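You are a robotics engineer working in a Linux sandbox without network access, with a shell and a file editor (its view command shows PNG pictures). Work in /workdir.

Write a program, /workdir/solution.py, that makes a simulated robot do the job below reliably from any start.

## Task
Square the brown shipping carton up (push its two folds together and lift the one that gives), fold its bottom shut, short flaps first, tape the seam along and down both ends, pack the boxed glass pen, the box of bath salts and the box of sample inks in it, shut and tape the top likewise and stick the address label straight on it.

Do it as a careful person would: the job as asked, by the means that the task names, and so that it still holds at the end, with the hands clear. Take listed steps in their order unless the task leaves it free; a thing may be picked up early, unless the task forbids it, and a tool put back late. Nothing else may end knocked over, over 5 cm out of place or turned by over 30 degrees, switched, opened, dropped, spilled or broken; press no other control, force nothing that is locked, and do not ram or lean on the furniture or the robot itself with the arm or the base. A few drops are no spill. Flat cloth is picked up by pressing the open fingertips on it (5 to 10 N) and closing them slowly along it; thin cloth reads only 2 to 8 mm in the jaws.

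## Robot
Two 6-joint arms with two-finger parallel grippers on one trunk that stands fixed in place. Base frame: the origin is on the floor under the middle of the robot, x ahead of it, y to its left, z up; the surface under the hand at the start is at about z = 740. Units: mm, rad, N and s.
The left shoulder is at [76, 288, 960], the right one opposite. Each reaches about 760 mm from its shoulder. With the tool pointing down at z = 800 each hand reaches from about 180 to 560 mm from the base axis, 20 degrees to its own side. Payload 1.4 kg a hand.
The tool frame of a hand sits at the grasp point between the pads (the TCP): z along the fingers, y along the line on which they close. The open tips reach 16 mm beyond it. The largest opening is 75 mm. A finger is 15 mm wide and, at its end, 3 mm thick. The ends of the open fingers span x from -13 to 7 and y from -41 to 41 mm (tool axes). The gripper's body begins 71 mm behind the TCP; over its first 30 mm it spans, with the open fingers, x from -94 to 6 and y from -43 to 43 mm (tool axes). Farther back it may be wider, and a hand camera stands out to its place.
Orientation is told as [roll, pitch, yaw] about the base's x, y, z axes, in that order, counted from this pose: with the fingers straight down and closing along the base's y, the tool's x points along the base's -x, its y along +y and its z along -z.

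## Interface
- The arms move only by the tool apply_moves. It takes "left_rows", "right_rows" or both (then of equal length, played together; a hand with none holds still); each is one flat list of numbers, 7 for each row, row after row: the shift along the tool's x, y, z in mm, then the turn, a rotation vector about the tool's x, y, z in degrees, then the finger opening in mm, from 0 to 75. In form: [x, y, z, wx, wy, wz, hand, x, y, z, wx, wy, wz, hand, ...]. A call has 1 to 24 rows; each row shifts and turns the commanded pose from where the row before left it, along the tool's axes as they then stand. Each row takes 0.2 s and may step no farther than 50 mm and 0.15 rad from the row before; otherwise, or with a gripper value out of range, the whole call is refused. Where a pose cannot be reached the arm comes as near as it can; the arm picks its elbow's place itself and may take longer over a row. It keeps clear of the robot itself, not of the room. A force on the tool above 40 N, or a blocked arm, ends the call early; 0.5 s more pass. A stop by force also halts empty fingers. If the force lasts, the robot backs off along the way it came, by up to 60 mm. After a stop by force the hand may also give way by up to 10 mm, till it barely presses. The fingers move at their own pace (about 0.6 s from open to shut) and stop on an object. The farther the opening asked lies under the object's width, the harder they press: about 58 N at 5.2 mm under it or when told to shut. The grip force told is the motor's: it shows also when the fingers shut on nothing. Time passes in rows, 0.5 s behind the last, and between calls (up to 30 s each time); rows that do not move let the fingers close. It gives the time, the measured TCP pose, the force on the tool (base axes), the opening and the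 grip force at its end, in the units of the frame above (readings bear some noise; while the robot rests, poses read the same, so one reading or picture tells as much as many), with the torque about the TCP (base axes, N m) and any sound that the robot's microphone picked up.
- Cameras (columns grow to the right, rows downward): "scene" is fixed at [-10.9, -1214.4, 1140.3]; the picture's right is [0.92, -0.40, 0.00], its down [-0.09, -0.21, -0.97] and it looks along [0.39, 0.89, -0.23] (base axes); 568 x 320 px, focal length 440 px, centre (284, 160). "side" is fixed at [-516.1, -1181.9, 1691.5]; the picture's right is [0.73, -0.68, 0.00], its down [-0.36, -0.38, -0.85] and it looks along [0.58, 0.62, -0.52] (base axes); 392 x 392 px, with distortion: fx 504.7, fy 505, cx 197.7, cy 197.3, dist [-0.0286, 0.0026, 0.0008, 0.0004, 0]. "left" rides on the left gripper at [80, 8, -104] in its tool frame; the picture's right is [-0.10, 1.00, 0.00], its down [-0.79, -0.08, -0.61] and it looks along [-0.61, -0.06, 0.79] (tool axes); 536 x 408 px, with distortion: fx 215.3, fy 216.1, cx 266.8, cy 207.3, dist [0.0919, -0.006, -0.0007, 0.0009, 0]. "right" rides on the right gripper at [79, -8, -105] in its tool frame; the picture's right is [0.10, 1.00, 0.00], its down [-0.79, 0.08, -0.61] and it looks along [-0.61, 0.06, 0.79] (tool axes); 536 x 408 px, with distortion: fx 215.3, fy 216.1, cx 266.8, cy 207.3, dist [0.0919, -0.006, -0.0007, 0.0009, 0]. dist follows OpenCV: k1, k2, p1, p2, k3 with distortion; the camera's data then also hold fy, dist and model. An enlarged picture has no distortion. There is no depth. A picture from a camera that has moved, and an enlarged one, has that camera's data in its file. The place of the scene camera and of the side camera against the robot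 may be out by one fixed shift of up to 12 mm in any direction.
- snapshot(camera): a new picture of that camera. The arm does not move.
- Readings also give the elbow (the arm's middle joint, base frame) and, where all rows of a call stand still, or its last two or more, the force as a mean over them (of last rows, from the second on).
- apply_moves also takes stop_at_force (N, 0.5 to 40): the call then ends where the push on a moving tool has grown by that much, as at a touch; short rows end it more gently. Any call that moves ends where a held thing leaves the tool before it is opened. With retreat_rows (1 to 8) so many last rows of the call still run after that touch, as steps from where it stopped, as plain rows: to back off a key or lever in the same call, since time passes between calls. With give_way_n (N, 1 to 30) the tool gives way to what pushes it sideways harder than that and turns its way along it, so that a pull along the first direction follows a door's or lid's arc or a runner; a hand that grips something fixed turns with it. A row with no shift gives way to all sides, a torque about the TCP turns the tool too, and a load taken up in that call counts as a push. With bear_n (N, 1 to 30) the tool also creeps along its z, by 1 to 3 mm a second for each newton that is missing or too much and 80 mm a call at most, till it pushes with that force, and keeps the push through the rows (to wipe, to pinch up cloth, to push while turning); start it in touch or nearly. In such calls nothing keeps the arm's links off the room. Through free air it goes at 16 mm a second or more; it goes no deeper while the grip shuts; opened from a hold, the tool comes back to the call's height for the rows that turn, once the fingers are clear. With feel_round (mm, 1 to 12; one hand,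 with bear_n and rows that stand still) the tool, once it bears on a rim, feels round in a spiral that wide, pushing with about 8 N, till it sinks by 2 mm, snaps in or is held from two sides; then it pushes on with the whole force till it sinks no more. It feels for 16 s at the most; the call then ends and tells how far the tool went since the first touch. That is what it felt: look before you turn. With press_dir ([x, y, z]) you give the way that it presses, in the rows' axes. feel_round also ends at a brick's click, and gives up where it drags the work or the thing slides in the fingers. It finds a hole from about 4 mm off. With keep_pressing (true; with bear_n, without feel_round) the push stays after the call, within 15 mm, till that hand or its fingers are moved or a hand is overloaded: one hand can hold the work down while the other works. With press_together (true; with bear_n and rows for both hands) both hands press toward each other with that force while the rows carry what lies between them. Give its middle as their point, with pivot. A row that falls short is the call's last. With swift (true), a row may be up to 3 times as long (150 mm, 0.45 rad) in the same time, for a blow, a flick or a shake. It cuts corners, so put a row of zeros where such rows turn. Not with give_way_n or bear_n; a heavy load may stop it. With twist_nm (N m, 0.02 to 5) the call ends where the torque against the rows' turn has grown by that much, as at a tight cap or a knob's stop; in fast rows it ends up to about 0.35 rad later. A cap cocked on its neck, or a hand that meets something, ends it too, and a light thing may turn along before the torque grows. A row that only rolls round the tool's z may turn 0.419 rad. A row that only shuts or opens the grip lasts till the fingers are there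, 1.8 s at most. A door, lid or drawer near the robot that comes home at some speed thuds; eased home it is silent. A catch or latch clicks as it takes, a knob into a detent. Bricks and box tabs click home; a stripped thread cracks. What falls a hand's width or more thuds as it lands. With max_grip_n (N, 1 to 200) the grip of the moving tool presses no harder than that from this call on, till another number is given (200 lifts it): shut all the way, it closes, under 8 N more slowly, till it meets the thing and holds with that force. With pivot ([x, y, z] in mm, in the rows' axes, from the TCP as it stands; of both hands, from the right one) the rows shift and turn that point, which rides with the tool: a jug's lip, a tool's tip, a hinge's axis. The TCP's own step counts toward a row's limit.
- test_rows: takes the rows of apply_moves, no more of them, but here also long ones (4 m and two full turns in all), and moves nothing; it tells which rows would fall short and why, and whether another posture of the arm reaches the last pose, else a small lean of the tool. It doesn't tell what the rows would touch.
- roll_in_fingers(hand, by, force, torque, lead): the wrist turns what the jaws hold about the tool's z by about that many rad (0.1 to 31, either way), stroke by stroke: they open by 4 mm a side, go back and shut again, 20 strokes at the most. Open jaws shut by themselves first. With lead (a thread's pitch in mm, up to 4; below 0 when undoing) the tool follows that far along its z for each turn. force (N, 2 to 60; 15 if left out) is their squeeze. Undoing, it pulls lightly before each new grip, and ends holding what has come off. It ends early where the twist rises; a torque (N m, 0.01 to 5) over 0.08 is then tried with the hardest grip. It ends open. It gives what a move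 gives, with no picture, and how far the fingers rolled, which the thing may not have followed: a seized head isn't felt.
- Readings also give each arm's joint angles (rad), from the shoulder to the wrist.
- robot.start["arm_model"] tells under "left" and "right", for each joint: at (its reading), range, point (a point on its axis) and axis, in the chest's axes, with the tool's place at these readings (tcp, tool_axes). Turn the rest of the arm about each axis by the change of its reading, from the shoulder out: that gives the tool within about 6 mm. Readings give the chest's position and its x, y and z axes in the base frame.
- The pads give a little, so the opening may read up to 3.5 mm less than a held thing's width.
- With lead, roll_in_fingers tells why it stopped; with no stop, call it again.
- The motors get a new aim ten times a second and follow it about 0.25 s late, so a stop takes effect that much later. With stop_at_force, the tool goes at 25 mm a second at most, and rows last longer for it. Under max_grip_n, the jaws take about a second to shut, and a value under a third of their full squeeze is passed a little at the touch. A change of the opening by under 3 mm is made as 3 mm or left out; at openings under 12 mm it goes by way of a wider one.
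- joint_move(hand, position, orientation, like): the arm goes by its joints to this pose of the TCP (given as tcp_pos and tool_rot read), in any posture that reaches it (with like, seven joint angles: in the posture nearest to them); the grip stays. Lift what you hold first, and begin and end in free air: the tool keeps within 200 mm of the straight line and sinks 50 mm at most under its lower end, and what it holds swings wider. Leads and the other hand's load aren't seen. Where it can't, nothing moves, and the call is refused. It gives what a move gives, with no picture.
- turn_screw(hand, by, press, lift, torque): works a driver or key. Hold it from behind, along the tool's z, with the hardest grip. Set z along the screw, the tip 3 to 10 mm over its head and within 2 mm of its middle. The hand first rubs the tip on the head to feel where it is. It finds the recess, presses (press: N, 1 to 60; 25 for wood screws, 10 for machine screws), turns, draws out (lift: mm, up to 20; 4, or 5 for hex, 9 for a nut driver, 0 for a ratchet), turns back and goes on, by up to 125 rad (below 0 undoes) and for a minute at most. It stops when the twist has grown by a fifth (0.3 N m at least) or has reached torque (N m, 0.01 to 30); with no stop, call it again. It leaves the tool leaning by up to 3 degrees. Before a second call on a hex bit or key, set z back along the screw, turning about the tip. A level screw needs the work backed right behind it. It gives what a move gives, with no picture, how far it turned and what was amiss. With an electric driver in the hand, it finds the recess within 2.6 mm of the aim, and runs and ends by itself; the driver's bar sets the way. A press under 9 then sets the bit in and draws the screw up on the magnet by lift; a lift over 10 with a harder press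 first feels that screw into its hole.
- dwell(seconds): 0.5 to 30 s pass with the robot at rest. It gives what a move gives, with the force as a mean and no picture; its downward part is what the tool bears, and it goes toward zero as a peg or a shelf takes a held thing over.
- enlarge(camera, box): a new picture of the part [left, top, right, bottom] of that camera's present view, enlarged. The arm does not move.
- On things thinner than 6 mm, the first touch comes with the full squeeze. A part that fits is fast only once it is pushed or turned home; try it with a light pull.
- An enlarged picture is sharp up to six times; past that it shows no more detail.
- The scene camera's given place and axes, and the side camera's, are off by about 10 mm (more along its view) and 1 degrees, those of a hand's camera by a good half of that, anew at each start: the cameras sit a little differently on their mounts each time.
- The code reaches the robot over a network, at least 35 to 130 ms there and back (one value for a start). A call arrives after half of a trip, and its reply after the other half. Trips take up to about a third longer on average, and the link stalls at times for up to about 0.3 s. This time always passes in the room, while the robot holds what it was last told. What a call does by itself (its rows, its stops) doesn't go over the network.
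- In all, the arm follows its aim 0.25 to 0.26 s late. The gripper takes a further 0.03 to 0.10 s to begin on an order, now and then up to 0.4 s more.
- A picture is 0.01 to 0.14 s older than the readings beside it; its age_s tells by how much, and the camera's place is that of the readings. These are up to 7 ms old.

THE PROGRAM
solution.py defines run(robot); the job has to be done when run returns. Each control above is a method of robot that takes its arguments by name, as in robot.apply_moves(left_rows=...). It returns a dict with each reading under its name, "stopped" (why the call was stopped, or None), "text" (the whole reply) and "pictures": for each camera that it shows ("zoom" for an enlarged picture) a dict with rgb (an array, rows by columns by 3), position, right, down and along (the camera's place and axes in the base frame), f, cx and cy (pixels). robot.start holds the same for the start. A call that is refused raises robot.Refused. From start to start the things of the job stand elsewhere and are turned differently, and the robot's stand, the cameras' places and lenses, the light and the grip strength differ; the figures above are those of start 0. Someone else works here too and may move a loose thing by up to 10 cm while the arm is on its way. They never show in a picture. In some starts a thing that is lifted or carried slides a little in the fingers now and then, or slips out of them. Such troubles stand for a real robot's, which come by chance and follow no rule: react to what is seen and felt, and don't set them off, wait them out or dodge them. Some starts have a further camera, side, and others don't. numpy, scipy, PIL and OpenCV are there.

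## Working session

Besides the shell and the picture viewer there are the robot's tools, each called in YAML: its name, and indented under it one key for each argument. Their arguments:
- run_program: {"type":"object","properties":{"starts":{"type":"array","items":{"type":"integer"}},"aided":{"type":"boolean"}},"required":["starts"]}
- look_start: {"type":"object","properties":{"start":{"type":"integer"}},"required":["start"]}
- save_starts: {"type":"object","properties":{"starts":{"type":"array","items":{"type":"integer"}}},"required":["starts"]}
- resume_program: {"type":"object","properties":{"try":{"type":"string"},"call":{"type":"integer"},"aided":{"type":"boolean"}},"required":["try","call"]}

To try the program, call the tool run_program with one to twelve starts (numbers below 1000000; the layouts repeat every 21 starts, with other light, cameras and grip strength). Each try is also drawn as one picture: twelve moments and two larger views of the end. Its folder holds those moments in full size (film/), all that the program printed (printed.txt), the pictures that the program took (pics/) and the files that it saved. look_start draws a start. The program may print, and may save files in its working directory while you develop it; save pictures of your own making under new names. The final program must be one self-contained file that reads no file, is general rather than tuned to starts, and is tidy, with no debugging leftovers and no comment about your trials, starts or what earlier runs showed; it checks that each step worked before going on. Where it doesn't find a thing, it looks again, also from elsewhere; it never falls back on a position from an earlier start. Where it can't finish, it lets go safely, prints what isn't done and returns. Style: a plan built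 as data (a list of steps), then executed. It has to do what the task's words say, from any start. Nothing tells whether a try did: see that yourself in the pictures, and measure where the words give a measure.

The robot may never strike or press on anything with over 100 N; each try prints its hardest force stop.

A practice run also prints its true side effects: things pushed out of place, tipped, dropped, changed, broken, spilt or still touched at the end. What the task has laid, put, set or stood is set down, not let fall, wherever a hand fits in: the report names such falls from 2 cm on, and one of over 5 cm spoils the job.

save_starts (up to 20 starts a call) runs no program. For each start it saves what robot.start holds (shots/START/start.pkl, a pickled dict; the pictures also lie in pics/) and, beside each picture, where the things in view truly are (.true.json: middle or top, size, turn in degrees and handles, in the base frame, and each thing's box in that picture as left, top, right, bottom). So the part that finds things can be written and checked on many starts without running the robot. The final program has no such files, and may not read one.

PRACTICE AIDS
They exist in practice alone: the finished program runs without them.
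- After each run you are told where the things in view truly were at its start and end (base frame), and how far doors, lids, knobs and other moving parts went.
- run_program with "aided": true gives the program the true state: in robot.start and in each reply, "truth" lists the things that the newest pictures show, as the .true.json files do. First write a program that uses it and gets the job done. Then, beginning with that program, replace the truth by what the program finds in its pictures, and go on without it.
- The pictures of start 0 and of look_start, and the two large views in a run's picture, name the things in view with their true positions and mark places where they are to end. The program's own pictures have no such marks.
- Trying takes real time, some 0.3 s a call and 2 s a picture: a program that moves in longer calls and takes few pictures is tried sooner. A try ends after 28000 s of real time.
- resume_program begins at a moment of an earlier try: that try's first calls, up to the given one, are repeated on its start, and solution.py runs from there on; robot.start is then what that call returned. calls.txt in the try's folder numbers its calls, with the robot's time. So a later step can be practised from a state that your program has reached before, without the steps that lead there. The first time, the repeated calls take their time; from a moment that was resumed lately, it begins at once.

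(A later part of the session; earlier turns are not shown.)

```bash
cd /workdir && ls runs/085_start18 | head -50; cat tools/jl.py | head -60; grep -n "" runs/085_start18/log.txt | sed -n '/tape the bottom/,$p' | head -90 | cut -c1-260
```

```text
calls.txt
cases
ck_0051_s3.pkl
ck_0051_s4.pkl
ck_0098_s5.pkl
ck_0120_s6.pkl
ck_0137_s7.pkl
ck_0155_s8.pkl
ck_0172_s9.pkl
ck_0187_s10.pkl
ck_0241_s11.pkl
ck_0315_s12.pkl
film
film.png
joints.pkl
log.txt
looks
pics
printed.txt
solution.py
trace.txt
import pickle,sys,numpy as np
np.set_printoptions(precision=2,suppress=True,linewidth=200)
def joints(run):
    out=[]
    with open(f'/workdir/runs/{run}/joints.pkl','rb') as h:
        while True:
            try: out.append(pickle.load(h))
            except EOFError: return out
if __name__=='__main__':
    last=None
    for n,name,where,goal,q,way,lead,push,w,rows,ang,sent in joints(sys.argv[1]):
        if name==sys.argv[2]:
            if int(sys.argv[3])<=n<=int(sys.argv[4]): print(n,where[:8],'goal',np.degrees(goal).round(1),'d',np.degrees(goal-last).round(1),'way',way.astype(int),'res',np.degrees(goal-q),'lead',np.degrees(lead).round(1))
            last=goal
171:315 565s STEP 12 tape the bottom
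172:323 578s   relook 1 tape gun [ 419.3 -617. ] 36 err [-1.4  0.7  2.1] 0.4 tilt 0 
173:331 586s   grasp0 tape gun [-0.9 -0.7 -0.7] [-0.3 -1.1  0.3] w 21.9 true-old [ 1.1  2.4 -0.9] 0
174:333 588s   grasp tape gun [-0.2 -0.3 -1.1] [-0.2 -0.9  0.2] w 21.9 true-old [ 1.   0.6 -2.8] 0
175:336 595s   grasp tape gun [-0.7 -0.3 -0.9] [-0.3 -0.7  0.4] w 21.9 true-old [-0.5 -1.2  0.1] 92
176:340 602s   . arrived l[ 0.8 -0.5  0.3] r[ 0.2  3.4 10.5] | [437.1, -165.8, 40.3] up-1.00 c91.4 [53,90,52,88] [1,0,1,0]
177:343 608s   . roller [138.5, -52.0, 90.0, 0.0, 0.0] [143.1, 5.6, -43.1] l[-0.6  2.2 -7.5] r[ 1.1  1.2 10.2] | [437.9, -166.1, 40.3] up-1.00 c91.1 [90,90,89,90] [1,0,1,0]
178:348 612s   . roller [130.5, -52.0, 90.0, 0.0, 0.0] [134.9, 3.1, -47.0] l[ 1.8 -3.3 -6.9] r[ 1.6 -0.1  5.8] | [437.9, -166.0, 40.3] up-1.00 c91.1 [90,90,89,90] [1,0,1,0]
179:349 614s   >>  ['heard: rip']
180:349 614s   . roller [130.5, -44.0, 90.0, -5.0, 0.0] [126.5, 2.3, -41.8] l[ 1.8 -3.3 -6.9] r[-1.7  3.5  2.3] | [436.3, -165.6, 39.8] up-1.00 c91.1 [90,90,89,90] [1,0,1,0]
181:350 616s   >>  ['heard: rip']
182:350 616s   . roller [130.5, -10.0, 90.0, -5.0, 0.0] [126.4, 1.5, -8.0] l[ 1.9 -3.4 -7. ] r[-1.5  2.8  1.9] | [435.9, -165.3, 39.8] up-1.00 c91.1 [90,90,89,90] [1,0,1,0]
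183:351 617s   >>  ['heard: rip']
184:351 617s   . roller [130.5, -4.0, 90.0, -5.0, 0.0] [124.7, 3.1, 0.4] l[ 1.9 -3.4 -7. ] r[-1.8  4.8  4.5] | [436.1, -165.6, 39.8] up-1.00 c91.1 [90,90,89,90] [1,0,1,0]
185:352 618s   . roller [130.5, 0.0, 90.0, -5.0, 0.0] [80.3, -0.8, 11.6] l[ 1.8 -3.5 -7. ] r[-18.6  24.9   6.6] | [435.3, -164.7, 39.8] up-1.00 c91.1 [90,90,90,90] [1,0,1,0]
186:353 621s   >>  ['heard: rip, rip']
187:353 621s   . roller [50.0, 12.0, 70.0, -0.9, -6.0] [43.1, 0.8, 10.0] l[ 1.8 -3.7 -6.8] r[-3.   2.9 -1.4] | [435.3, -164.7, 39.8] up-1.00 c91.1 [90,90,90,90] [1,0,1,0]
188:357 631s   >>  ['heard: rip, rip, rip, rip']
189:357 631s   . roller [-100.0, 12.0, 40.0, -0.9, -6.0] [-110.5, 6.1, 10.6] l[-0.7  2.6 -2.7] r[-2.5  4.5  3.7] | [435.3, -164.7, 39.8] up-1.00 c91.1 [90,90,90,90] [1,0,1,0]
190:359 636s   >>  ['the left forearm leant on something, up to 4 N']
191:361 638s   >>  ['the left forearm leant on something, up to 5 N']
192:362 638s   >>  ['the left forearm leant on something, up to 6 N']
193:362 638s   . arrived l[ 2.4 -1.6  1.9] r[-1.8  1.2  2. ] | [435.3, -164.7, 39.8] up-1.00 c91.1 [90,90,90,90] [1,0,1,0]
194:363 641s   . braced l[-4.3  1.  -6.8] r[-1.8  1.1  1.8] | [435.3, -164.7, 39.8] up-1.00 c91.1 [90,90,90,90] [1,0,1,0]
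195:364 642s   >>  ['the left forearm leant on something, up to 6 N']
196:364 642s   . roller [-108.0, 12.0, 40.0, -1.8, -4.5] [-113.9, 3.8, 11.1] l[-4.7  1.3 -7.4] r[-0.3  0.   4.3] | [435.3, -164.7, 39.8] up-1.00 c91.1 [90,90,90,90] [1,0,1,0]
197:365 643s   >>  ['the left forearm leant on something, up to 6 N']
198:365 643s   . roller [-113.0, 12.0, 40.0, -1.8, -4.5] [-114.8, 2.6, 10.7] l[-4.7  1.3 -7.4] r[ 2.  -3.6  3.8] | [435.3, -164.6, 39.8] up-1.00 c91.1 [90,90,90,90] [1,0,1,0]
199:366 644s   >>  ['the left forearm leant on something, up to 5 N']
200:366 644s   . roller [-118.0, 12.0, 40.0, -1.8, -4.5] [-114.8, 2.6, 10.7] l[-4.7  1.3 -7.4] r[ 5.2 -7.4  3.8] | [435.3, -164.6, 39.8] up-1.00 c91.1 [90,90,90,90] [1,0,1,0]
201:367 645s   >>  ['the left forearm leant on something, up to 5 N']
202:367 645s   . roller [-123.0, 12.0, 40.0, -1.8, -4.5] [-114.8, 2.6, 10.7] l[-4.7  1.3 -7.4] r[  8.4 -11.2   3.8] | [435.3, -164.6, 39.8] up-1.00 c91.1 [90,90,90,90] [1,0,1,0]
203:368 646s   >>  ['the left forearm leant on something, up to 7 N']
204:368 646s   . roller [-128.0, 12.0, 40.0, -1.8, -4.5] [-114.8, 0.0, 10.2] l[-4.3  1.  -7.3] r[ 10.7 -15.8   3.2] | [435.3, -164.6, 39.8] up-1.00 c91.1 [90,90,90,90] [1,0,1,0]
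205:369 647s   >>  ['the left forearm leant on something, up to 5 N']
206:369 647s   . roller [-133.0, 12.0, 40.0, -1.8, -4.5] [-114.8, 0.0, 10.2] l[-4.3  1.  -7.3] r[ 13.9 -19.7   3.2] | [435.3, -164.6, 39.8] up-1.00 c91.1 [90,90,90,90] [1,0,1,0]
207:370 648s   >>  ['the left forearm leant on something, up to 7 N']
208:370 648s   . roller [-138.0, 12.0, 40.0, -1.8, -4.5] [-115.1, -0.8, 10.7] l[-4.3  1.  -7.3] r[ 16.8 -23.8   3.8] | [435.3, -164.6, 39.8] up-1.00 c91.1 [90,90,90,90] [1,0,1,0]
209:371 649s   >>  ['the left forearm leant on something, up to 8 N']
210:371 649s   . roller [-143.0, 12.0, 40.0, -1.8, -4.5] [-115.1, -3.3, 11.1] l[-4.3  1.  -7.3] r[ 19.6 -28.    3.9] | [435.3, -164.6, 39.8] up-1.00 c91.1 [90,90,90,90] [1,0,1,0]
211:372 650s   >>  ['the left forearm leant on something, up to 9 N']
212:372 650s   . roller [-148.0, 12.0, 40.0, -1.8, -4.5] [-116.0, -5.8, 11.2] l[-4.6  1.3 -7.9] r[ 21.9 -32.1   4.1] | [435.3, -164.6, 39.8] up-1.00 c91.1 [90,90,90,90] [1,0,1,0]
213:373 651s   >>  ['the left forearm leant on something, up to 10 N']
214:373 651s   . roller [-153.0, 12.0, 40.0, -1.8, -4.5] [-116.9, -6.2, 11.7] l[-4.6  1.3 -7.9] r[ 24.6 -35.6   4.8] | [435.3, -164.6, 39.8] up-1.00 c91.1 [90,90,90,90] [1,0,1,0]
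215:374 652s   >>  ['the left forearm leant on something, up to 8 N']
216:374 652s   . roller [-158.0, 12.0, 40.0, -1.8, -4.5] [-116.7, -6.5, 11.5] l[-4.6  1.3 -7.9] r[ 27.8 -39.5   4.5] | [435.3, -164.6, 39.8] up-1.00 c91.1 [90,90,90,90] [1,0,1,0]
217:374 652s PRINT tape the bottom: the roller does not go over the carton's edge @ tape>tape
218:375 653s   >>  ['the left forearm leant on something, up to 8 N']
219:376 654s   >>  ['the left forearm leant on something, up to 9 N']
220:377 656s   >>  ['the left forearm leant on something, up to 5 N']
221:380 664s   >>  ['heard: snap']
222:383 670s   grasp tape gun [ 0.5 -0.5 -0. ] [-0.2 -1.4 -0. ] w 21.9 true-old [ 1.4 -0.  -2.4] 2
223:390 678s   relook 0 tape gun [ 420.5 -621.7] 26 err [-1.5 16.7  1.6] -22.1 tilt 0 BAD
224:394 683s   seen [442.7, -172.0, 39.3] up-1.00 c92.2 [90,90,90,90] [2,0,2,2] cpu1
225:394 683s   true [442.8, -173.6, 39.9] up-1.00 c91.1 [90,90,90,90] [1,0,1,0] 
226:402 691s   taped False
227:414 705s   seen [442.9, -172.1, 39.9] up-1.00 c91.8 [98,90,-10,90] [2,1,3,2] cpu3
228:414 705s   true [442.9, -173.5, 39.9] up-1.00 c91.1 [90,90,90,90] [1,0,1,0] BAD
229:420 715s   . arrived l[-0.1  0.  -0.7] r[-0.1 -0.4  0.4] | [442.8, -173.6, 39.9] up-1.00 c91.1 [90,90,90,90] [1,0,1,0]
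230:421 716s   . borne 0.0 [0.0, 0.0, 0.0] [0.0, 0.0, 0.0] l[-0.1 -0.1 -0.5] r[ 7.  -1.4  3.6] | [442.8, -173.6, 39.9] up-1.00 c91.1 [90,90,90,90] [1,0,1,0]
231:422 717s   . borne 0.4 [0.0, 0.0, -0.0] [0.1, 0.0, -1.2] l[-1.8 -1.5  2.8] r[10.1 -0.9  5. ] | [442.8, -173.6, 39.9] up-1.00 c91.1 [90,90,90,90] [1,0,1,0]
232:423 718s   . borne 0.9 [0.2, 0.2, -0.1] [0.0, 0.0, -2.7] l[ 1.  -0.6 -6.2] r[10.7 -1.1  1.6] | [442.8, -173.6, 39.9] up-1.00 c91.1 [90,90,90,90] [1,0,1,0]
233:424 719s   . borne 1.4 [0.1, 0.1, 0.2] [0.0, 0.0, -5.6] l[ 0.5 -0.2 -5.1] r[12.  -2.9  0.3] | [442.8, -173.6, 39.9] up-1.00 c91.1 [90,90,90,90] [1,0,1,0]
234:425 720s   . borne 1.8 [-0.0, -0.0, 0.3] [0.0, 0.0, -11.4] l[-0.3 -1.5 -5.5] r[12.  -3.8 -1.1] | [442.8, -173.6, 39.9] up-1.00 c91.1 [90,90,90,90] [1,0,1,0]
235:426 721s   . borne 2.2 [-0.1, -0.0, 0.5] [0.0, 0.0, -14.0] l[-1.4 -0.6  1.6] r[12.1 -3.8 -1.2] | [442.8, -173.6, 39.9] up-1.00 c91.1 [90,90,90,90] [1,0,1,0]
236:427 722s   . borne 2.7 [0.1, 0.1, 0.5] [0.0, 0.0, -14.0] l[0.1 0.  3.6] r[12.1 -3.8 -1.2] | [442.8, -173.6, 39.9] up-1.00 c91.1 [90,90,90,90] [1,0,1,0]
237:428 723s   . borne 3.2 [-0.6, -0.5, 0.3] [0.7, 0.6, -14.0] l[-4.4 -2.3 -0.2] r[12.3 -3.7 -1.2] | [442.8, -173.6, 39.9] up-1.00 c91.1 [90,90,90,90] [1,0,1,0]
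238:429 724s   . borne 3.6 [-2.2, -1.9, 0.0] [2.7, 2.2, -14.0] l[-12.2  -8.5   0.4] r[15.1 -0.4 -1. ] | [445.6, -171.5, 40.0] up-1.00 c91.1 [90,90,90,90] [-2,0,4,0]
239:430 725s   . borne 3.6 [-0.9, -0.8, 0.1] [2.7, 2.2, -14.0] l[-10.8  -7.   -1.2] r[15.1 -0.4 -1. ] | [445.6, -171.5, 40.0] up-1.00 c91.1 [90,90,90,90] [-2,0,4,0]
240:431 726s   . borne 3.6 [0.2, 0.2, 0.1] [2.7, 2.2, -14.0] l[-4.1 -4.2 -2.3] r[15.1 -0.4 -1. ] | [445.6, -171.5, 39.9] up-1.00 c91.1 [90,90,90,90] [-2,0,4,0]
241:432 727s   . borne 4.0 [-1.2, -1.0, 0.2] [4.5, 3.8, -14.0] l[-6.6 -4.  -0.4] r[28.7  5.4 -1.2] | [458.9, -166.3, 40.7] up-1.00 c91.1 [90,90,90,90] [-2,0,5,0]
242:433 728s   . borne 4.0 [-0.8, -0.6, 0.3] [4.5, 3.8, -14.0] l[-6.7 -3.9  0.4] r[28.7  5.4 -1.2] | [458.9, -166.1, 40.7] up-1.00 c91.1 [90,90,90,90] [-2,0,5,0]
243:434 729s   . borne 4.0 [-0.8, -0.6, 0.3] [4.5, 3.8, -14.0] l[-6.7 -3.9  0.4] r[28.7  5.4 -1.2] | [458.9, -166.1, 40.7] up-1.00 c91.1 [90,90,90,90] [-2,0,5,0]
244:435 730s   . borne 4.0 [-0.8, -0.6, 0.3] [4.5, 3.8, -14.0] l[-6.7 -3.9  0.4] r[28.7  5.4 -1.2] | [459.0, -166.0, 40.7] up-1.00 c91.1 [90,90,90,90] [-2,0,5,0]
245:436 731s   . borne 4.5 [-1.2, -1.0, -0.0] [4.8, 4.0, -14.0] l[-7.3 -4.5 -0.4] r[29.3  5.9 -1. ] | [459.8, -165.4, 40.7] up-1.00 c91.1 [90,90,90,90] [-2,0,6,0]
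246:437 732s   . borne 4.5 [-1.2, -1.0, -0.0] [4.8, 4.0, -14.0] l[-7.3 -4.5 -0.3] r[29.8  6.  -1. ] | [459.8, -165.4, 40.7] up-1.00 c91.1 [90,90,90,90] [-2,0,6,0]
247:438 733s   . borne 4.5 [-1.2, -1.0, -0.0] [4.8, 4.0, -14.0] l[-7.3 -4.5 -0.3] r[29.8  6.  -1. ] | [459.8, -165.4, 40.7] up-1.00 c91.1 [90,90,90,90] [-2,0,6,0]
248:439 734s   . borne 4.5 [-1.2, -1.0, -0.0] [4.8, 4.0, -14.0] l[-7.3 -4.5 -0.3] r[29.8  6.  -1. ] | [459.8, -165.4, 40.7] up-1.00 c91.1 [90,90,90,90] [-2,0,6,0]
249:440 735s   . borne 5.0 [-1.6, -1.4, -0.4] [5.0, 4.2, -14.0] l[-9.9 -5.8 -2.5] r[30.7  6.7 -0.6] | [460.8, -164.6, 40.7] up-1.00 c91.1 [90,90,90,90] [-2,0,6,0]
250:441 736s   . borne 5.0 [-1.6, -1.4, -0.4] [5.0, 4.2, -14.0] l[-9.9 -5.8 -2.6] r[30.8  6.6 -0.6] | [460.8, -164.5, 40.7] up-1.00 c91.1 [90,90,90,90] [-2,0,6,0]
251:442 737s   . borne 5.0 [-1.6, -1.4, -0.4] [5.0, 4.2, -14.0] l[-9.9 -5.8 -2.6] r[30.8  6.6 -0.6] | [460.8, -164.5, 40.7] up-1.00 c91.1 [90,90,90,90] [-2,0,6,0]
252:443 738s   . borne 5.0 [-1.6, -1.4, -0.4] [5.0, 4.2, -14.0] l[-9.9 -5.8 -2.6] r[30.8  6.6 -0.6] | [460.8, -164.5, 40.7] up-1.00 c91.1 [90,90,90,90] [-2,0,6,0]
253:444 739s   . borne 5.4 [-1.6, -1.4, -0.8] [4.8, 4.0, -14.0] l[-10.9  -6.   -5.6] r[30.8  6.6 -0.6] | [460.8, -164.5, 40.7] up-1.00 c91.1 [90,90,90,90] [-2,0,6,0]
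254:445 740s   . borne 5.4 [-1.6, -1.4, -0.8] [4.8, 4.0, -14.0] l[-11.   -6.   -4.5] r[31.2  6.8 -0.5] | [460.8, -164.5, 40.7] up-1.00 c91.1 [90,90,90,90] [-2,0,6,0]
255:446 741s   . borne 5.4 [-1.6, -1.4, -0.8] [4.8, 4.0, -14.0] l[-11.   -6.   -4.5] r[31.2  6.8 -0.5] | [460.8, -164.5, 40.7] up-1.00 c91.1 [90,90,90,90] [-2,0,6,0]
256:447 742s   . borne 5.4 [-1.6, -1.4, -0.8] [4.8, 4.0, -14.0] l[-11.   -6.   -4.5] r[31.2  6.8 -0.5] | [460.9, -164.4, 40.7] up-1.00 c91.1 [90,90,90,90] [-2,0,6,0]
257:448 743s   . borne 5.9 [-1.6, -1.4, -1.2] [4.5, 3.8, -14.0] l[-10.   -5.2  -8. ] r[31.3  6.7 -0.6] | [460.9, -164.4, 40.7] up-1.00 c91.1 [90,90,90,90] [-2,0,6,0]
258:449 744s   . borne 5.9 [-1.6, -1.4, -1.2] [4.5, 3.8, -14.0] l[-10.   -5.2  -8. ] r[31.3  6.7 -0.6] | [460.9, -164.4, 40.7] up-1.00 c91.1 [90,90,90,90] [-2,0,6,0]
259:450 745s   . borne 5.9 [-1.6, -1.4, -1.2] [4.5, 3.8, -14.0] l[-10.   -5.2  -8. ] r[31.3  6.7 -0.6] | [460.9, -164.4, 40.7] up-1.00 c91.1 [90,90,90,90] [-2,0,6,0]
260:451 746s   . borne 5.9 [-1.6, -1.4, -1.2] [4.5, 3.8, -14.0] l[-10.   -5.2  -6.9] r[31.3  6.7 -0.6] | [460.9, -164.4, 40.7] up-1.00 c91.1 [90,90,90,90] [-2,0,6,0]
```

```bash
cd /workdir && cat dev/aid.py
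```

```text
# ---- development: logging, checkpoints, truth as a safety net ----
RESUME=None; STOP_AFTER=None; AID=True; JOB=None; PEEK=False
TK={'pen':'pen','bath salts':'bath_salts','inks':'sample_inks','tape gun':'red_tape_gun','label':'address_label'}
def carton_of(t):
    if 'c' in t: return flat(*t['c']['centre'][:2],t['c']['yaw'])
    w=t.get('c_back_wall') or t['c_right_wall']; yaw=heading(-np.array(w['axis']))-90
    T=flat(*w['pivot'][:2],yaw); return T@pose([-265 if 'c_back_wall' in t else -115,0,0])
def aided(): return bool(TAP.truth) and not globals().get('DRY') and hasattr(JOB,'G')
def tframe(th,like=None):
    t=TAP.truth.get(TK[th.name])
    if t is None: return None
    f=JOB.G@pose(t['centre'],rot(Z,t['yaw']+90*(th.name=='label')))
    if like is not None and th.name!='tape gun' and f[:3,0]@like[:3,0]<0: f=nudged(f,[0,0,180])
    return f
def brief(c): return f"{c.site.round(1).tolist()} up{c.frame[2,2]:.2f} c{c.corner:.1f} "+' '.join(str([int(round(c.flaps[w,e])) for w in WALLS]).replace(' ','') for e in (-1,1))
def _note(self,tag,*more):
    if globals().get('DRY'): return
    rig=JOB.rig; t=TAP.truth.get('address_label')
    log('  .',tag,*[np.round(np.array(m,float),1).tolist() for m in more],*[f"{a.name[0]}{apply(a.tool,TIP)-apply(a.target,TIP)}" for a in rig.arms],'|',brief(truth_carton(G=JOB.G)) if aided() else '',
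        *([t['centre'],t['yaw'],t['tilt'],t['foot_top_z']] if t and isinstance(self,Labelling) else []))
    if PEEK and tag in ('arrived','label taken','laid','pinned','dabbed','lowered'):
        for a in rig.arms: rig.look(a)
for _c in (Handling,Taping,Packing,Labelling,Job): _c.note=_note
def record(kind,**d):
    os.makedirs('cases',exist_ok=True); dump(dict(kind=kind,G=getattr(JOB,'G',None),truth=TAP.truth,others={k:v for k,v in JOB.rig.obstacles.items()},table=JOB.sight.table,**d),f'cases/{TAP.n:04d}_{kind}.pkl')
def wrap_method(cls,name):
    def deco(f):
        real=getattr(cls,name); setattr(cls,name,lambda self,*a,**k: f(real,self,*a,**k))
    return deco
@wrap_method(Sight,'measure')
def _(real,self,guesses,flaps=()):
    n=len(LOOKS); t0=time.process_time()
    try: c=real(self,guesses,flaps)
    except Trouble: c=None
    t=truth_carton(G=JOB.G) if aided() else None
    record('carton',looks=LOOKS[n:],guesses=guesses,flaps=flaps,found=c,true=t)
    log('  seen',c and brief(c),f'cpu{time.process_time()-t0:.0f}')
    if t is not None:
        ok=c is not None and c.up==t.up and np.abs(c.site-t.site).max()<8 and abs(c.corner-t.corner)<4 and max(abs(c.flaps[k]-t.flaps[k]) for k in t.flaps)<8
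        log('  true',brief(t),'' if ok else 'BAD')
        if c is None and AID and t.misfit<3: log('  AID'); c=t.at(t.site) if abs(t.frame[2,2]-t.up)<.02 else t
    if c is None: raise Trouble('the carton is not found')
    return c
def _against_truth(self,thing,what):
    f=tframe(thing,thing.frame) if aided() else None
    if f is None: return log('  '+what,thing.name,thing.frame[:2,3],round(heading(thing.frame[:,0])))
    d=inv(f)@thing.frame; bad=np.linalg.norm(d[:2,3])>9 or abs(heading(d[:,0]))>6
    log('  '+what,thing.name,thing.frame[:2,3],round(heading(thing.frame[:,0])),'err',d[:3,3],round(heading(d[:,0]),1),'tilt',TAP.truth[TK[thing.name]]['tilt'],'BAD'*int(bad))
@wrap_method(Sight,'search')
def _(real,self,thing,pictures=()):
    n=len(LOOKS); before=thing.frame
    try: real(self,thing,pictures)
    except Trouble:
        log('  search FAILED',thing.name)
        if not (aided() and AID): raise
        f=tframe(thing); self.place(thing,thing.lying(*f[:2,3],heading(f[:,0])))
    record('search',looks=[p.n for p in pictures]+LOOKS[n:],name=thing.name,before=before,found=thing.frame); _against_truth(self,thing,'search')
@wrap_method(Sight,'relook')
def _(real,self,arm,thing):
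    n=len(LOOKS); before=thing.frame; r=real(self,arm,thing)
    record('relook',looks=LOOKS[n:n+1],name=thing.name,before=before,found=thing.frame); _against_truth(self,thing,f'relook {int(r)}'); return r
@wrap_method(Sight,'grasp_of')
def _(real,self,arm,thing):
    n=len(LOOKS); g=real(self,arm,thing); old=thing.grasp if thing.seen_grasp is None else thing.seen_grasp; record('grasp',looks=LOOKS[n:],name=thing.name,before=old,found=g)
    t=TAP.truth.get(TK[thing.name]) if aided() else None; d=None if g is None else inv(g)@old
    log('  grasp0' if thing.seen_grasp is None else '  grasp',thing.name,*(['unseen'] if g is None else [d[:3,3],np.degrees(logm(d[:3,:3]))]),'w',arm.width,*(['true-old',apply(JOB.G,t['centre'])-(arm.tool@inv(thing.grasp))[:3,3],t['tilt']] if t else []))
    return g
@wrap_method(Sight,'taped')
def _(real,self,carton):
    n=len(LOOKS); r=real(self,carton); record('taped',looks=LOOKS[n:],carton=carton,found=r); log('  taped',r); return r
@wrap_method(Sight,'inside')
def _(real,self,arm,thing,carton):
    n=len(LOOKS); r=real(self,arm,thing,carton); record('inside',looks=LOOKS[n:],carton=carton,name=thing.name,before=thing.frame,found=r)
    f=tframe(thing) if aided() else None
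    if f is None: log('  inside',thing.name,r); return r
    d=inv(floor_of(truth_carton(G=JOB.G)))@f; log('  inside',thing.name,r,d[:3,3],round(wrap(heading(d[:,0]),180)),TAP.truth[TK[thing.name]]['tilt'])
    return r
@wrap_method(Job,'survey')
def _(real,self):
    self.G=self.calibration.carton@inv(carton_of(TAP.truth)) if TAP.truth else np.eye(4)
    log('  calib',self.calibration.place,*[a.errors[:11] for a in self.rig.arms]); real(self)
    log('  table',self.sight.table[:2,3],round(heading(self.sight.table[:,0]),1),'board',self.rig.obstacles['room'][0].frame[:2,3])
@wrap_method(Job,'choose_sites')
def _(real,self):
    real(self); log('  sites',{k:v.tolist() for k,v in self.sites.items()},self.slants,{k:v.tolist() for k,v in self.stands.items()},self.landings[TOP])
@wrap_method(Job,'labelled')
def _(real,self):
    r=real(self)
    if self.label_laid: log('  labelled',r,TAP.truth.get('address_label'))
    return r
_print0=print
def print(*a,**k):
    e=sys.exc_info()[1]
    if 'file' not in k and 'TAP' in globals(): log('PRINT',*a,*(['@','>'.join(f.name for f in traceback.extract_tb(e.__traceback__)[1:])] if e else []))
    if 'file' not in k and e is not None and not isinstance(e,Trouble) and sys._getframe(1).f_code.co_name=='work': raise e
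    _print0(*a,**k)
_work0=work
BEGUN=[None]; PATIENCE=520
@wrap_method(Rig,'call')
def _(real,self,*a,**k):
    r=real(self,*a,**k); BEGUN[0]=BEGUN[0] or TAP.time
    if TAP.time-BEGUN[0]>PATIENCE: log('IMPATIENT'); raise StopIteration
    return r
def work(job,step):
    k=(PLAN+TIDYING).index(step); log('STEP',k,step.name); BEGUN[:]=[TAP.time or None]; t0=time.process_time(); ok=_work0(job,step)
    log('  end',ok,f'cpu{time.process_time()-t0:.0f}'); job.next=k+1
    if k>=2: job.calibration.views=[]
    if ok and k>=2 and not globals().get('DRY'): checkpoint(job,f's{k+1}')
    if (not ok and STOP_ON_FAIL) or k==STOP_AFTER: raise StopIteration
    return ok
STOP_ON_FAIL=True
_run0=run; _Job0=Job.__init__
def run(robot):
    global JOB
    job=begin(robot,RESUME)
    for steps in (PLAN,TIDYING): steps[:]=[s._replace(do=getattr(Job,s.do.__name__),done=getattr(Job,s.done.__name__)) for s in steps]
    def init(self,robot):
        global JOB
        JOB=self
        if job: self.label_pressed=False; self.slants={}; self.stands={}; self.landings={}; self.attempt=0; vars(self).update(vars(job)); vars(self.carrying).setdefault('lost',[]); [vars(a).setdefault('thickness',20.) for a in self.rig.arms]
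        else: _Job0(self,robot)
    Job.__init__=init
    if job:
        _w=globals()['work']; globals()['work']=lambda j,s: (PLAN+TIDYING).index(s)<job.next or _w(j,s)
    try: _run0(TAP)
    except StopIteration: print('stopped after step',JOB.next-1)
    except Exception: print(traceback.format_exc()[-900:])
```

```bash
cd /workdir && python3 tools/jl.py 085_start18 right 373 420 | cut -c1-230; sed -n '1,3p' runs/085_start18/trace.txt | cut -c1-400; grep -n "^37[4-9]\|^38[0-4]" runs/085_start18/trace.txt | cut -c1-600
```

```text
373 straight goal [ 78.7  -7.1 128.3 -18.6 137.5 -40.9] d [ 0.8  0.7 -0.7  0.1  0.7  0.2] way [ 1  1 -1  1  1  1] res [ 5.17  4.73 -4.57  2.66  1.14 -0.34] lead [-0.  0. -0.  0.  0.  0.]
374 straight goal [ 79.4  -6.4 127.6 -18.4 138.2 -40.7] d [ 0.7  0.7 -0.7  0.2  0.7  0.2] way [ 1  1 -1  1  1  1] res [ 5.9   5.44 -5.25  2.7   1.86 -0.1 ] lead [-0.  0. -0.  0.  0.  0.]
378 withdraw goal [ 74.9 -10.5 132.7 -20.2 132.2 -37.6] d [-4.5 -4.1  5.2 -1.8 -6.   3.1] way [ 1  1 -1  1  1  1] res [ 5.19  3.46 -2.66  0.93  4.49  0.61] lead [0. 0. 0. 0. 0. 0.]
379 withdraw goal [ 79.2 -17.4 129.6  -9.2 136.4 -36.3] d [ 4.3 -6.9 -3.2 11.   4.2  1.3] way [ 1 -1 -1  1  1  1] res [ 6.18  5.52 -3.74  0.6   5.72  1.48] lead [0. 0. 0. 0. 0. 0.]
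380 travel>< goal [-54.9  56.4  60.8  63.3  78.   89.3] d [-134.2   73.8  -68.8   72.5  -58.4  125.6] way [-1  1 -1  1  1  1] res [-74.21  56.62 -33.89  57.57 -33.66  78.4 ] lead [0. 0. 0. 0. 0. 0.]
381 travel>< goal [-54.9  56.4  60.8  63.3  78.   89.3] d [0. 0. 0. 0. 0. 0.] way [-1  1 -1  1  1  1] res [ -2.39 -12.45  26.13 -10.1    1.51   3.67] lead [0. 0. 0. 0. 0. 0.]
382 travel>< goal [-54.9  56.4  60.8  63.3  78.   89.3] d [0. 0. 0. 0. 0. 0.] way [-1  1 -1  1  1  1] res [ -0.4  -14.86  29.33 -13.66   0.12  -0.65] lead [0. 0. 0. 0. 0. 0.]
384 straight goal [-55.   60.8  64.6  55.   78.   89.3] d [-0.   4.4  3.9 -8.3  0.  -0. ] way [-1  1  1 -1  1  1] res [ -0.38 -11.17  22.84 -11.22   0.23  -0.57] lead [0. 0. 0. 0. 0. 0.]
385 settle>< goal [-55.   60.8  64.6  55.   78.   89.3] d [0. 0. 0. 0. 0. 0.] way [-1 -1  1 -1  1 -1] res [ 0.01 -0.33 -1.76  1.75  1.07 -0.09] lead [-0.3 -5.6 18.3 -9.   0.2 -0.3]
386 settle>< goal [-55.   60.8  64.6  55.   78.   89.3] d [0. 0. 0. 0. 0. 0.] way [-1 -1 -1  1  1 -1] res [ 0.07 -0.33 -1.33  0.64  0.61 -0.1 ] lead [-0.3 -5.9 17.4 -8.1  1.  -0.3]
387 straight goal [-55.   61.6  64.9  53.9  78.   89.3] d [-0.   0.8  0.3 -1.1  0.  -0. ] way [-1  1  1 -1  1 -1] res [ 0.17 -1.91  2.91 -4.06  0.87  0.4 ] lead [-0.3 -3.1 14.7 -4.   0.2 -0.3]
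388 fingers> goal [-55.   61.6  64.9  53.9  78.   89.3] d [0. 0. 0. 0. 0. 0.] way [-1  1  1 -1  1 -1] res [ -0.15 -10.91  21.67 -12.1    0.45   0.19] lead [0. 0. 0. 0. 0. 0.]
389 straight goal [-54.9  56.4  60.8  63.3  78.   89.3] d [ 0.  -5.2 -4.2  9.4 -0.   0. ] way [-1 -1 -1  1  1 -1] res [  0.   -13.77  27.   -12.75   0.07   0.29] lead [0. 0. 0. 0. 0. 0.]
393 travel>< goal [-35.    3.6 123.1  62.5  32.2 107. ] d [ 19.9 -52.8  62.3  -0.7 -45.8  17.7] way [ 1 -1  1 -1 -1  1] res [ 1.74 -8.01  8.96 -2.9  -0.47  3.22] lead [0. 0. 0. 0. 0. 0.]
405 travel>< goal [-47.4   9.9 123.   72.5  30.8  67.8] d [-12.4   6.3  -0.1  10.   -1.4 -39.2] way [-1  1  1  1 -1 -1] res [ 0.14 -7.19  8.49 -2.26 -0.2   0.38] lead [0. 0. 0. 0. 0. 0.]
409 travel>< goal [-32.    4.4 107.8  74.6  41.9  98.3] d [ 15.4  -5.6 -15.2   2.   11.1  30.5] way [ 1 -1 -1  1  1  1] res [ 1.85 -7.63  8.95 -2.74 -0.36  2.48] lead [0. 0. 0. 0. 0. 0.]
413 travel>< goal [-14.8 -29.9 104.2  79.4  62.9  45.6] d [ 17.2 -34.3  -3.6   4.8  21.  -52.7] way [ 1 -1 -1  1  1 -1] res [ 7.13 -6.38  4.24  0.11  3.04  7.8 ] lead [0. 0. 0. 0. 0. 0.]
415 fingers> goal [-14.8 -29.9 104.2  79.4  62.9  45.6] d [0. 0. 0. 0. 0. 0.] way [ 1 -1 -1  1  1 -1] res [ 6.97 -6.14  4.13  0.01  2.53  7.69] lead [0. 0. 0. 0. 0. 0.]
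417 travel>< goal [10.4 20.6 84.4 72.1 84.2 76.8] d [ 25.2  50.6 -19.8  -7.3  21.3  31.2] way [ 1  1 -1 -1  1  1] res [ 4.3  -3.93  4.93 -0.91 -0.23  4.43] lead [0. 0. 0. 0. 0. 0.]
418 settle>< goal [10.4 20.6 84.4 72.1 84.2 76.8] d [0. 0. 0. 0. 0. 0.] way [ 1 -1  1 -1 -1  1] res [ 1.2  -1.55  2.01 -0.29  0.11  1.44] lead [ 3.4 -2.   2.5 -0.7 -0.1  3.5]
419 settle>< goal [10.4 20.6 84.4 72.1 84.2 76.8] d [0. 0. 0. 0. 0. 0.] way [ 1 -1  1 -1 -1  1] res [ 0.28  0.07  0.12 -0.14  0.11  0.41] lead [ 4.4 -3.2  4.1 -1.  -0.1  4.7]
420 settle>< goal [10.4 20.6 84.4 72.1 84.2 76.8] d [0. 0. 0. 0. 0. 0.] way [ 1 -1  1 -1 -1  1] res [ 0.11 -0.04  0.11 -0.19  0.11 -0.1 ] lead [ 4.6 -3.2  4.2 -1.1 -0.1  5. ]
1 0s +0.6 look><lambda>>_ | l [316 102 963] e[0. 0. 0.] 0.0d L0.0 F[ 0 -1 -1] w75 
2 0s +0.6 look><lambda>>_ | r [ 335 -205  937] e[0. 0. 0.] 0.0d L0.0 F[0 0 0] w75 
3 0s +0.5 look><lambda>>_ | r [ 335 -205  937] e[0. 0. 0.] 0.0d L0.0 F[0 0 0] w75 
374:374 652s +1.1 straight><lambda>>_ | r [ 311   18 1080] e[ 27.8 -39.5   4.5] 5.1d L0.0 F[  1 -11  -4] w22 
375:375 653s +1.8 recover><lambda>>_ 
376:376 654s +1.5 withdraw><lambda>>_ | l [452 -86 930] e[ 2.4 -1.7  6.3] 1.3d L0.0 F[ 1 -1  1] w0 
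377:377 656s +1.2 withdraw><lambda>>_ | l [448 -56 959] e[ 0.3 -0.1 -0.1] 0.3d L0.0 F[-5  1 -3] w0 
378:378 657s +0.9 withdraw><lambda>>_ | r [ 318   18 1069] e[ 20.4 -21.6   4. ] 1.6d L0.0 F[ 1  4 -4] w22 
379:379 658s +1.4 withdraw><lambda>>_ | r [ 295   -4 1104] e[ 21.6 -27.7   4.5] 1.4d L0.0 F[ 1 -4 -9] w22 
380:380 664s +5.3 travel><lambda>>_ | r [ 552 -190 1181] e[146.2 459.2 373.5] 148.2d L0.0 F[ -8  -1 -10] w22 
381:381 670s +4.9 travel><lambda>>_ | r [ 451 -668  820] e[ 45.1 -18.7  11.7] 7.6d L0.0 F[-1  0 -4] w22 
382:382 670s +0.7 travel><lambda>>_ | r [ 432 -680  810] e[ 26.4 -30.7   2.5] 0.7d L0.0 F[ 5 -7 -2] w22 
383:383 0s +0.5 look><lambda>>_ | r [ 432 -680  810] e[ 26.4 -30.7   2.5] 0.7d L0.0 F[ 5 -7 -2] w22 
384:384 672s +1.4 straight><lambda>>_ | r [ 430 -677  759] e[ 24.2 -27.4   2.9] 0.4d L0.0 F[-9 12 -2] w22 
```

```bash
cd /workdir && sed -n '372,384p' runs/085_start18/calls.txt | cut -c1-300; sed -n '360,374p' runs/085_start18/trace.txt | cut -c1-300
```

```text
372 649.6 s apply_moves
373 650.6 s apply_moves
374 651.6 s apply_moves
375 653.2 s dwell
376 654.5 s apply_moves
377 655.7 s apply_moves
378 656.7 s apply_moves
379 658.1 s apply_moves
380 664.2 s apply_moves
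381 669.6 s apply_moves
382 670.4 s apply_moves
383 670.5 s snapshot
384 672.0 s apply_moves
360 637s +1.0 settle><lambda>>_ | l [455 -85 960] e[0.8 0.4 3.3] 0.4d L0.4 F[-3  3 -1] w0 
361 638s +1.1 settle><lambda>>_ | l [453 -83 953] e[-1.1  2.9 -4. ] 0.8d L0.5 F[-3  3  1] w0 
362 638s +1.0 settle><lambda>>_ | l [456 -87 959] e[ 2.4 -1.6  1.9] 0.6d L0.6 F[ 5 -1  3] w0 
363 641s +2.7 straight><lambda>>_ | l [450 -85 925] e[-4.3  1.  -6.8] 1.1d L0.4 F[ 7 -5 14] w0 
364 642s +1.1 straight><lambda>>_ | r [ 315   20 1079] e[-0.3  0.   4.3] 3.0d L0.0 F[ 0 -7 -3] w22 
365 643s +1.2 straight><lambda>>_ | r [ 314   20 1079] e[ 2.  -3.6  3.8] 3.2d L0.0 F[ 0 -9 -2] w22 
366 644s +1.3 straight><lambda>>_ | r [ 314   20 1079] e[ 5.2 -7.4  3.8] 3.2d L0.0 F[ 0 -9 -2] w22 
367 645s +1.3 straight><lambda>>_ | r [ 314   20 1079] e[  8.4 -11.2   3.8] 3.2d L0.0 F[ 0 -9 -3] w22 
368 646s +1.2 straight><lambda>>_ | r [ 314   19 1078] e[ 10.7 -15.8   3.2] 3.3d L0.0 F[ 1 -9 -2] w22 
369 647s +1.3 straight><lambda>>_ | r [ 314   19 1078] e[ 13.9 -19.7   3.2] 3.3d L0.0 F[ 1 -8 -2] w22 
370 648s +1.3 straight><lambda>>_ | r [ 313   19 1079] e[ 16.8 -23.8   3.8] 3.6d L0.0 F[  1 -10  -3] w22 
371 649s +1.2 straight><lambda>>_ | r [ 313   18 1079] e[ 19.6 -28.    3.9] 3.9d L0.0 F[ 3 -6 -1] w22 
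372 650s +1.1 straight><lambda>>_ | r [ 312   18 1079] e[ 21.9 -32.1   4.1] 4.8d L0.0 F[  2 -11  -3] w22 
373 651s +1.0 straight><lambda>>_ | r [ 311   19 1080] e[ 24.6 -35.6   4.8] 5.1d L0.0 F[  2 -11  -3] w22 
374 652s +1.1 straight><lambda>>_ | r [ 311   18 1080] e[ 27.8 -39.5   4.5] 5.1d L0.0 F[  1 -11  -4] w22 
```

```bash
cd /workdir && sed -n '/class Tap/,/^def /p' dev/*.py | head -90; ls dev tools
```

```text
class Tap:
    def __init__(s, robot):
        s.time = 0; s.robot = robot; s.start = robot.start; s.Refused = robot.Refused; s.n = 0; s.truth = {}; s.log = []; s.see(robot.start); s.verbose = True; s.heard_ = []; s.heard = []
    def see(s, r):
        for t in r.get('truth') or []: s.truth[SHORT(t['name'])] = dict(t, n=s.n)
    def __getattr__(s, name):
        def f(**kw):
            r = getattr(s.robot, name)(**kw); s.n += 1; s.see(r)
            extra = [l for l in r['text'].split('\n') if l and not l.startswith(('time', 'left_', 'right_', 'chest', 'left joints', 'right joints', 'taken', 'stops so far', 'stopped in')) and 'of its own' not in l]
            s.heard = getattr(s,'heard_',[]); s.heard_ = s.heard = s.heard + [e for e in extra if 'heard' in e]
            s.time = r.get('time', getattr(s, 'time', 0))
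            if (extra and not globals().get('DRY')) or r['stopped']: log('  >>', r['stopped'] or '', [e[:200] for e in extra])
            return r
        return f
def log(*a):
dev:
aid.py
harness.py

tools:
calib1.py
calib2.py
ck.py
data.py
dr.sh
dry.py
finger.npy
finger.py
flapcases.py
folds.py
held.py
jl.py
lg.sh
lib.py
log.sh
looks.py
maps.py
mont.py
sites.py
stiff.py
sub.py
tapemap.py
tapes.py
truths.py
```

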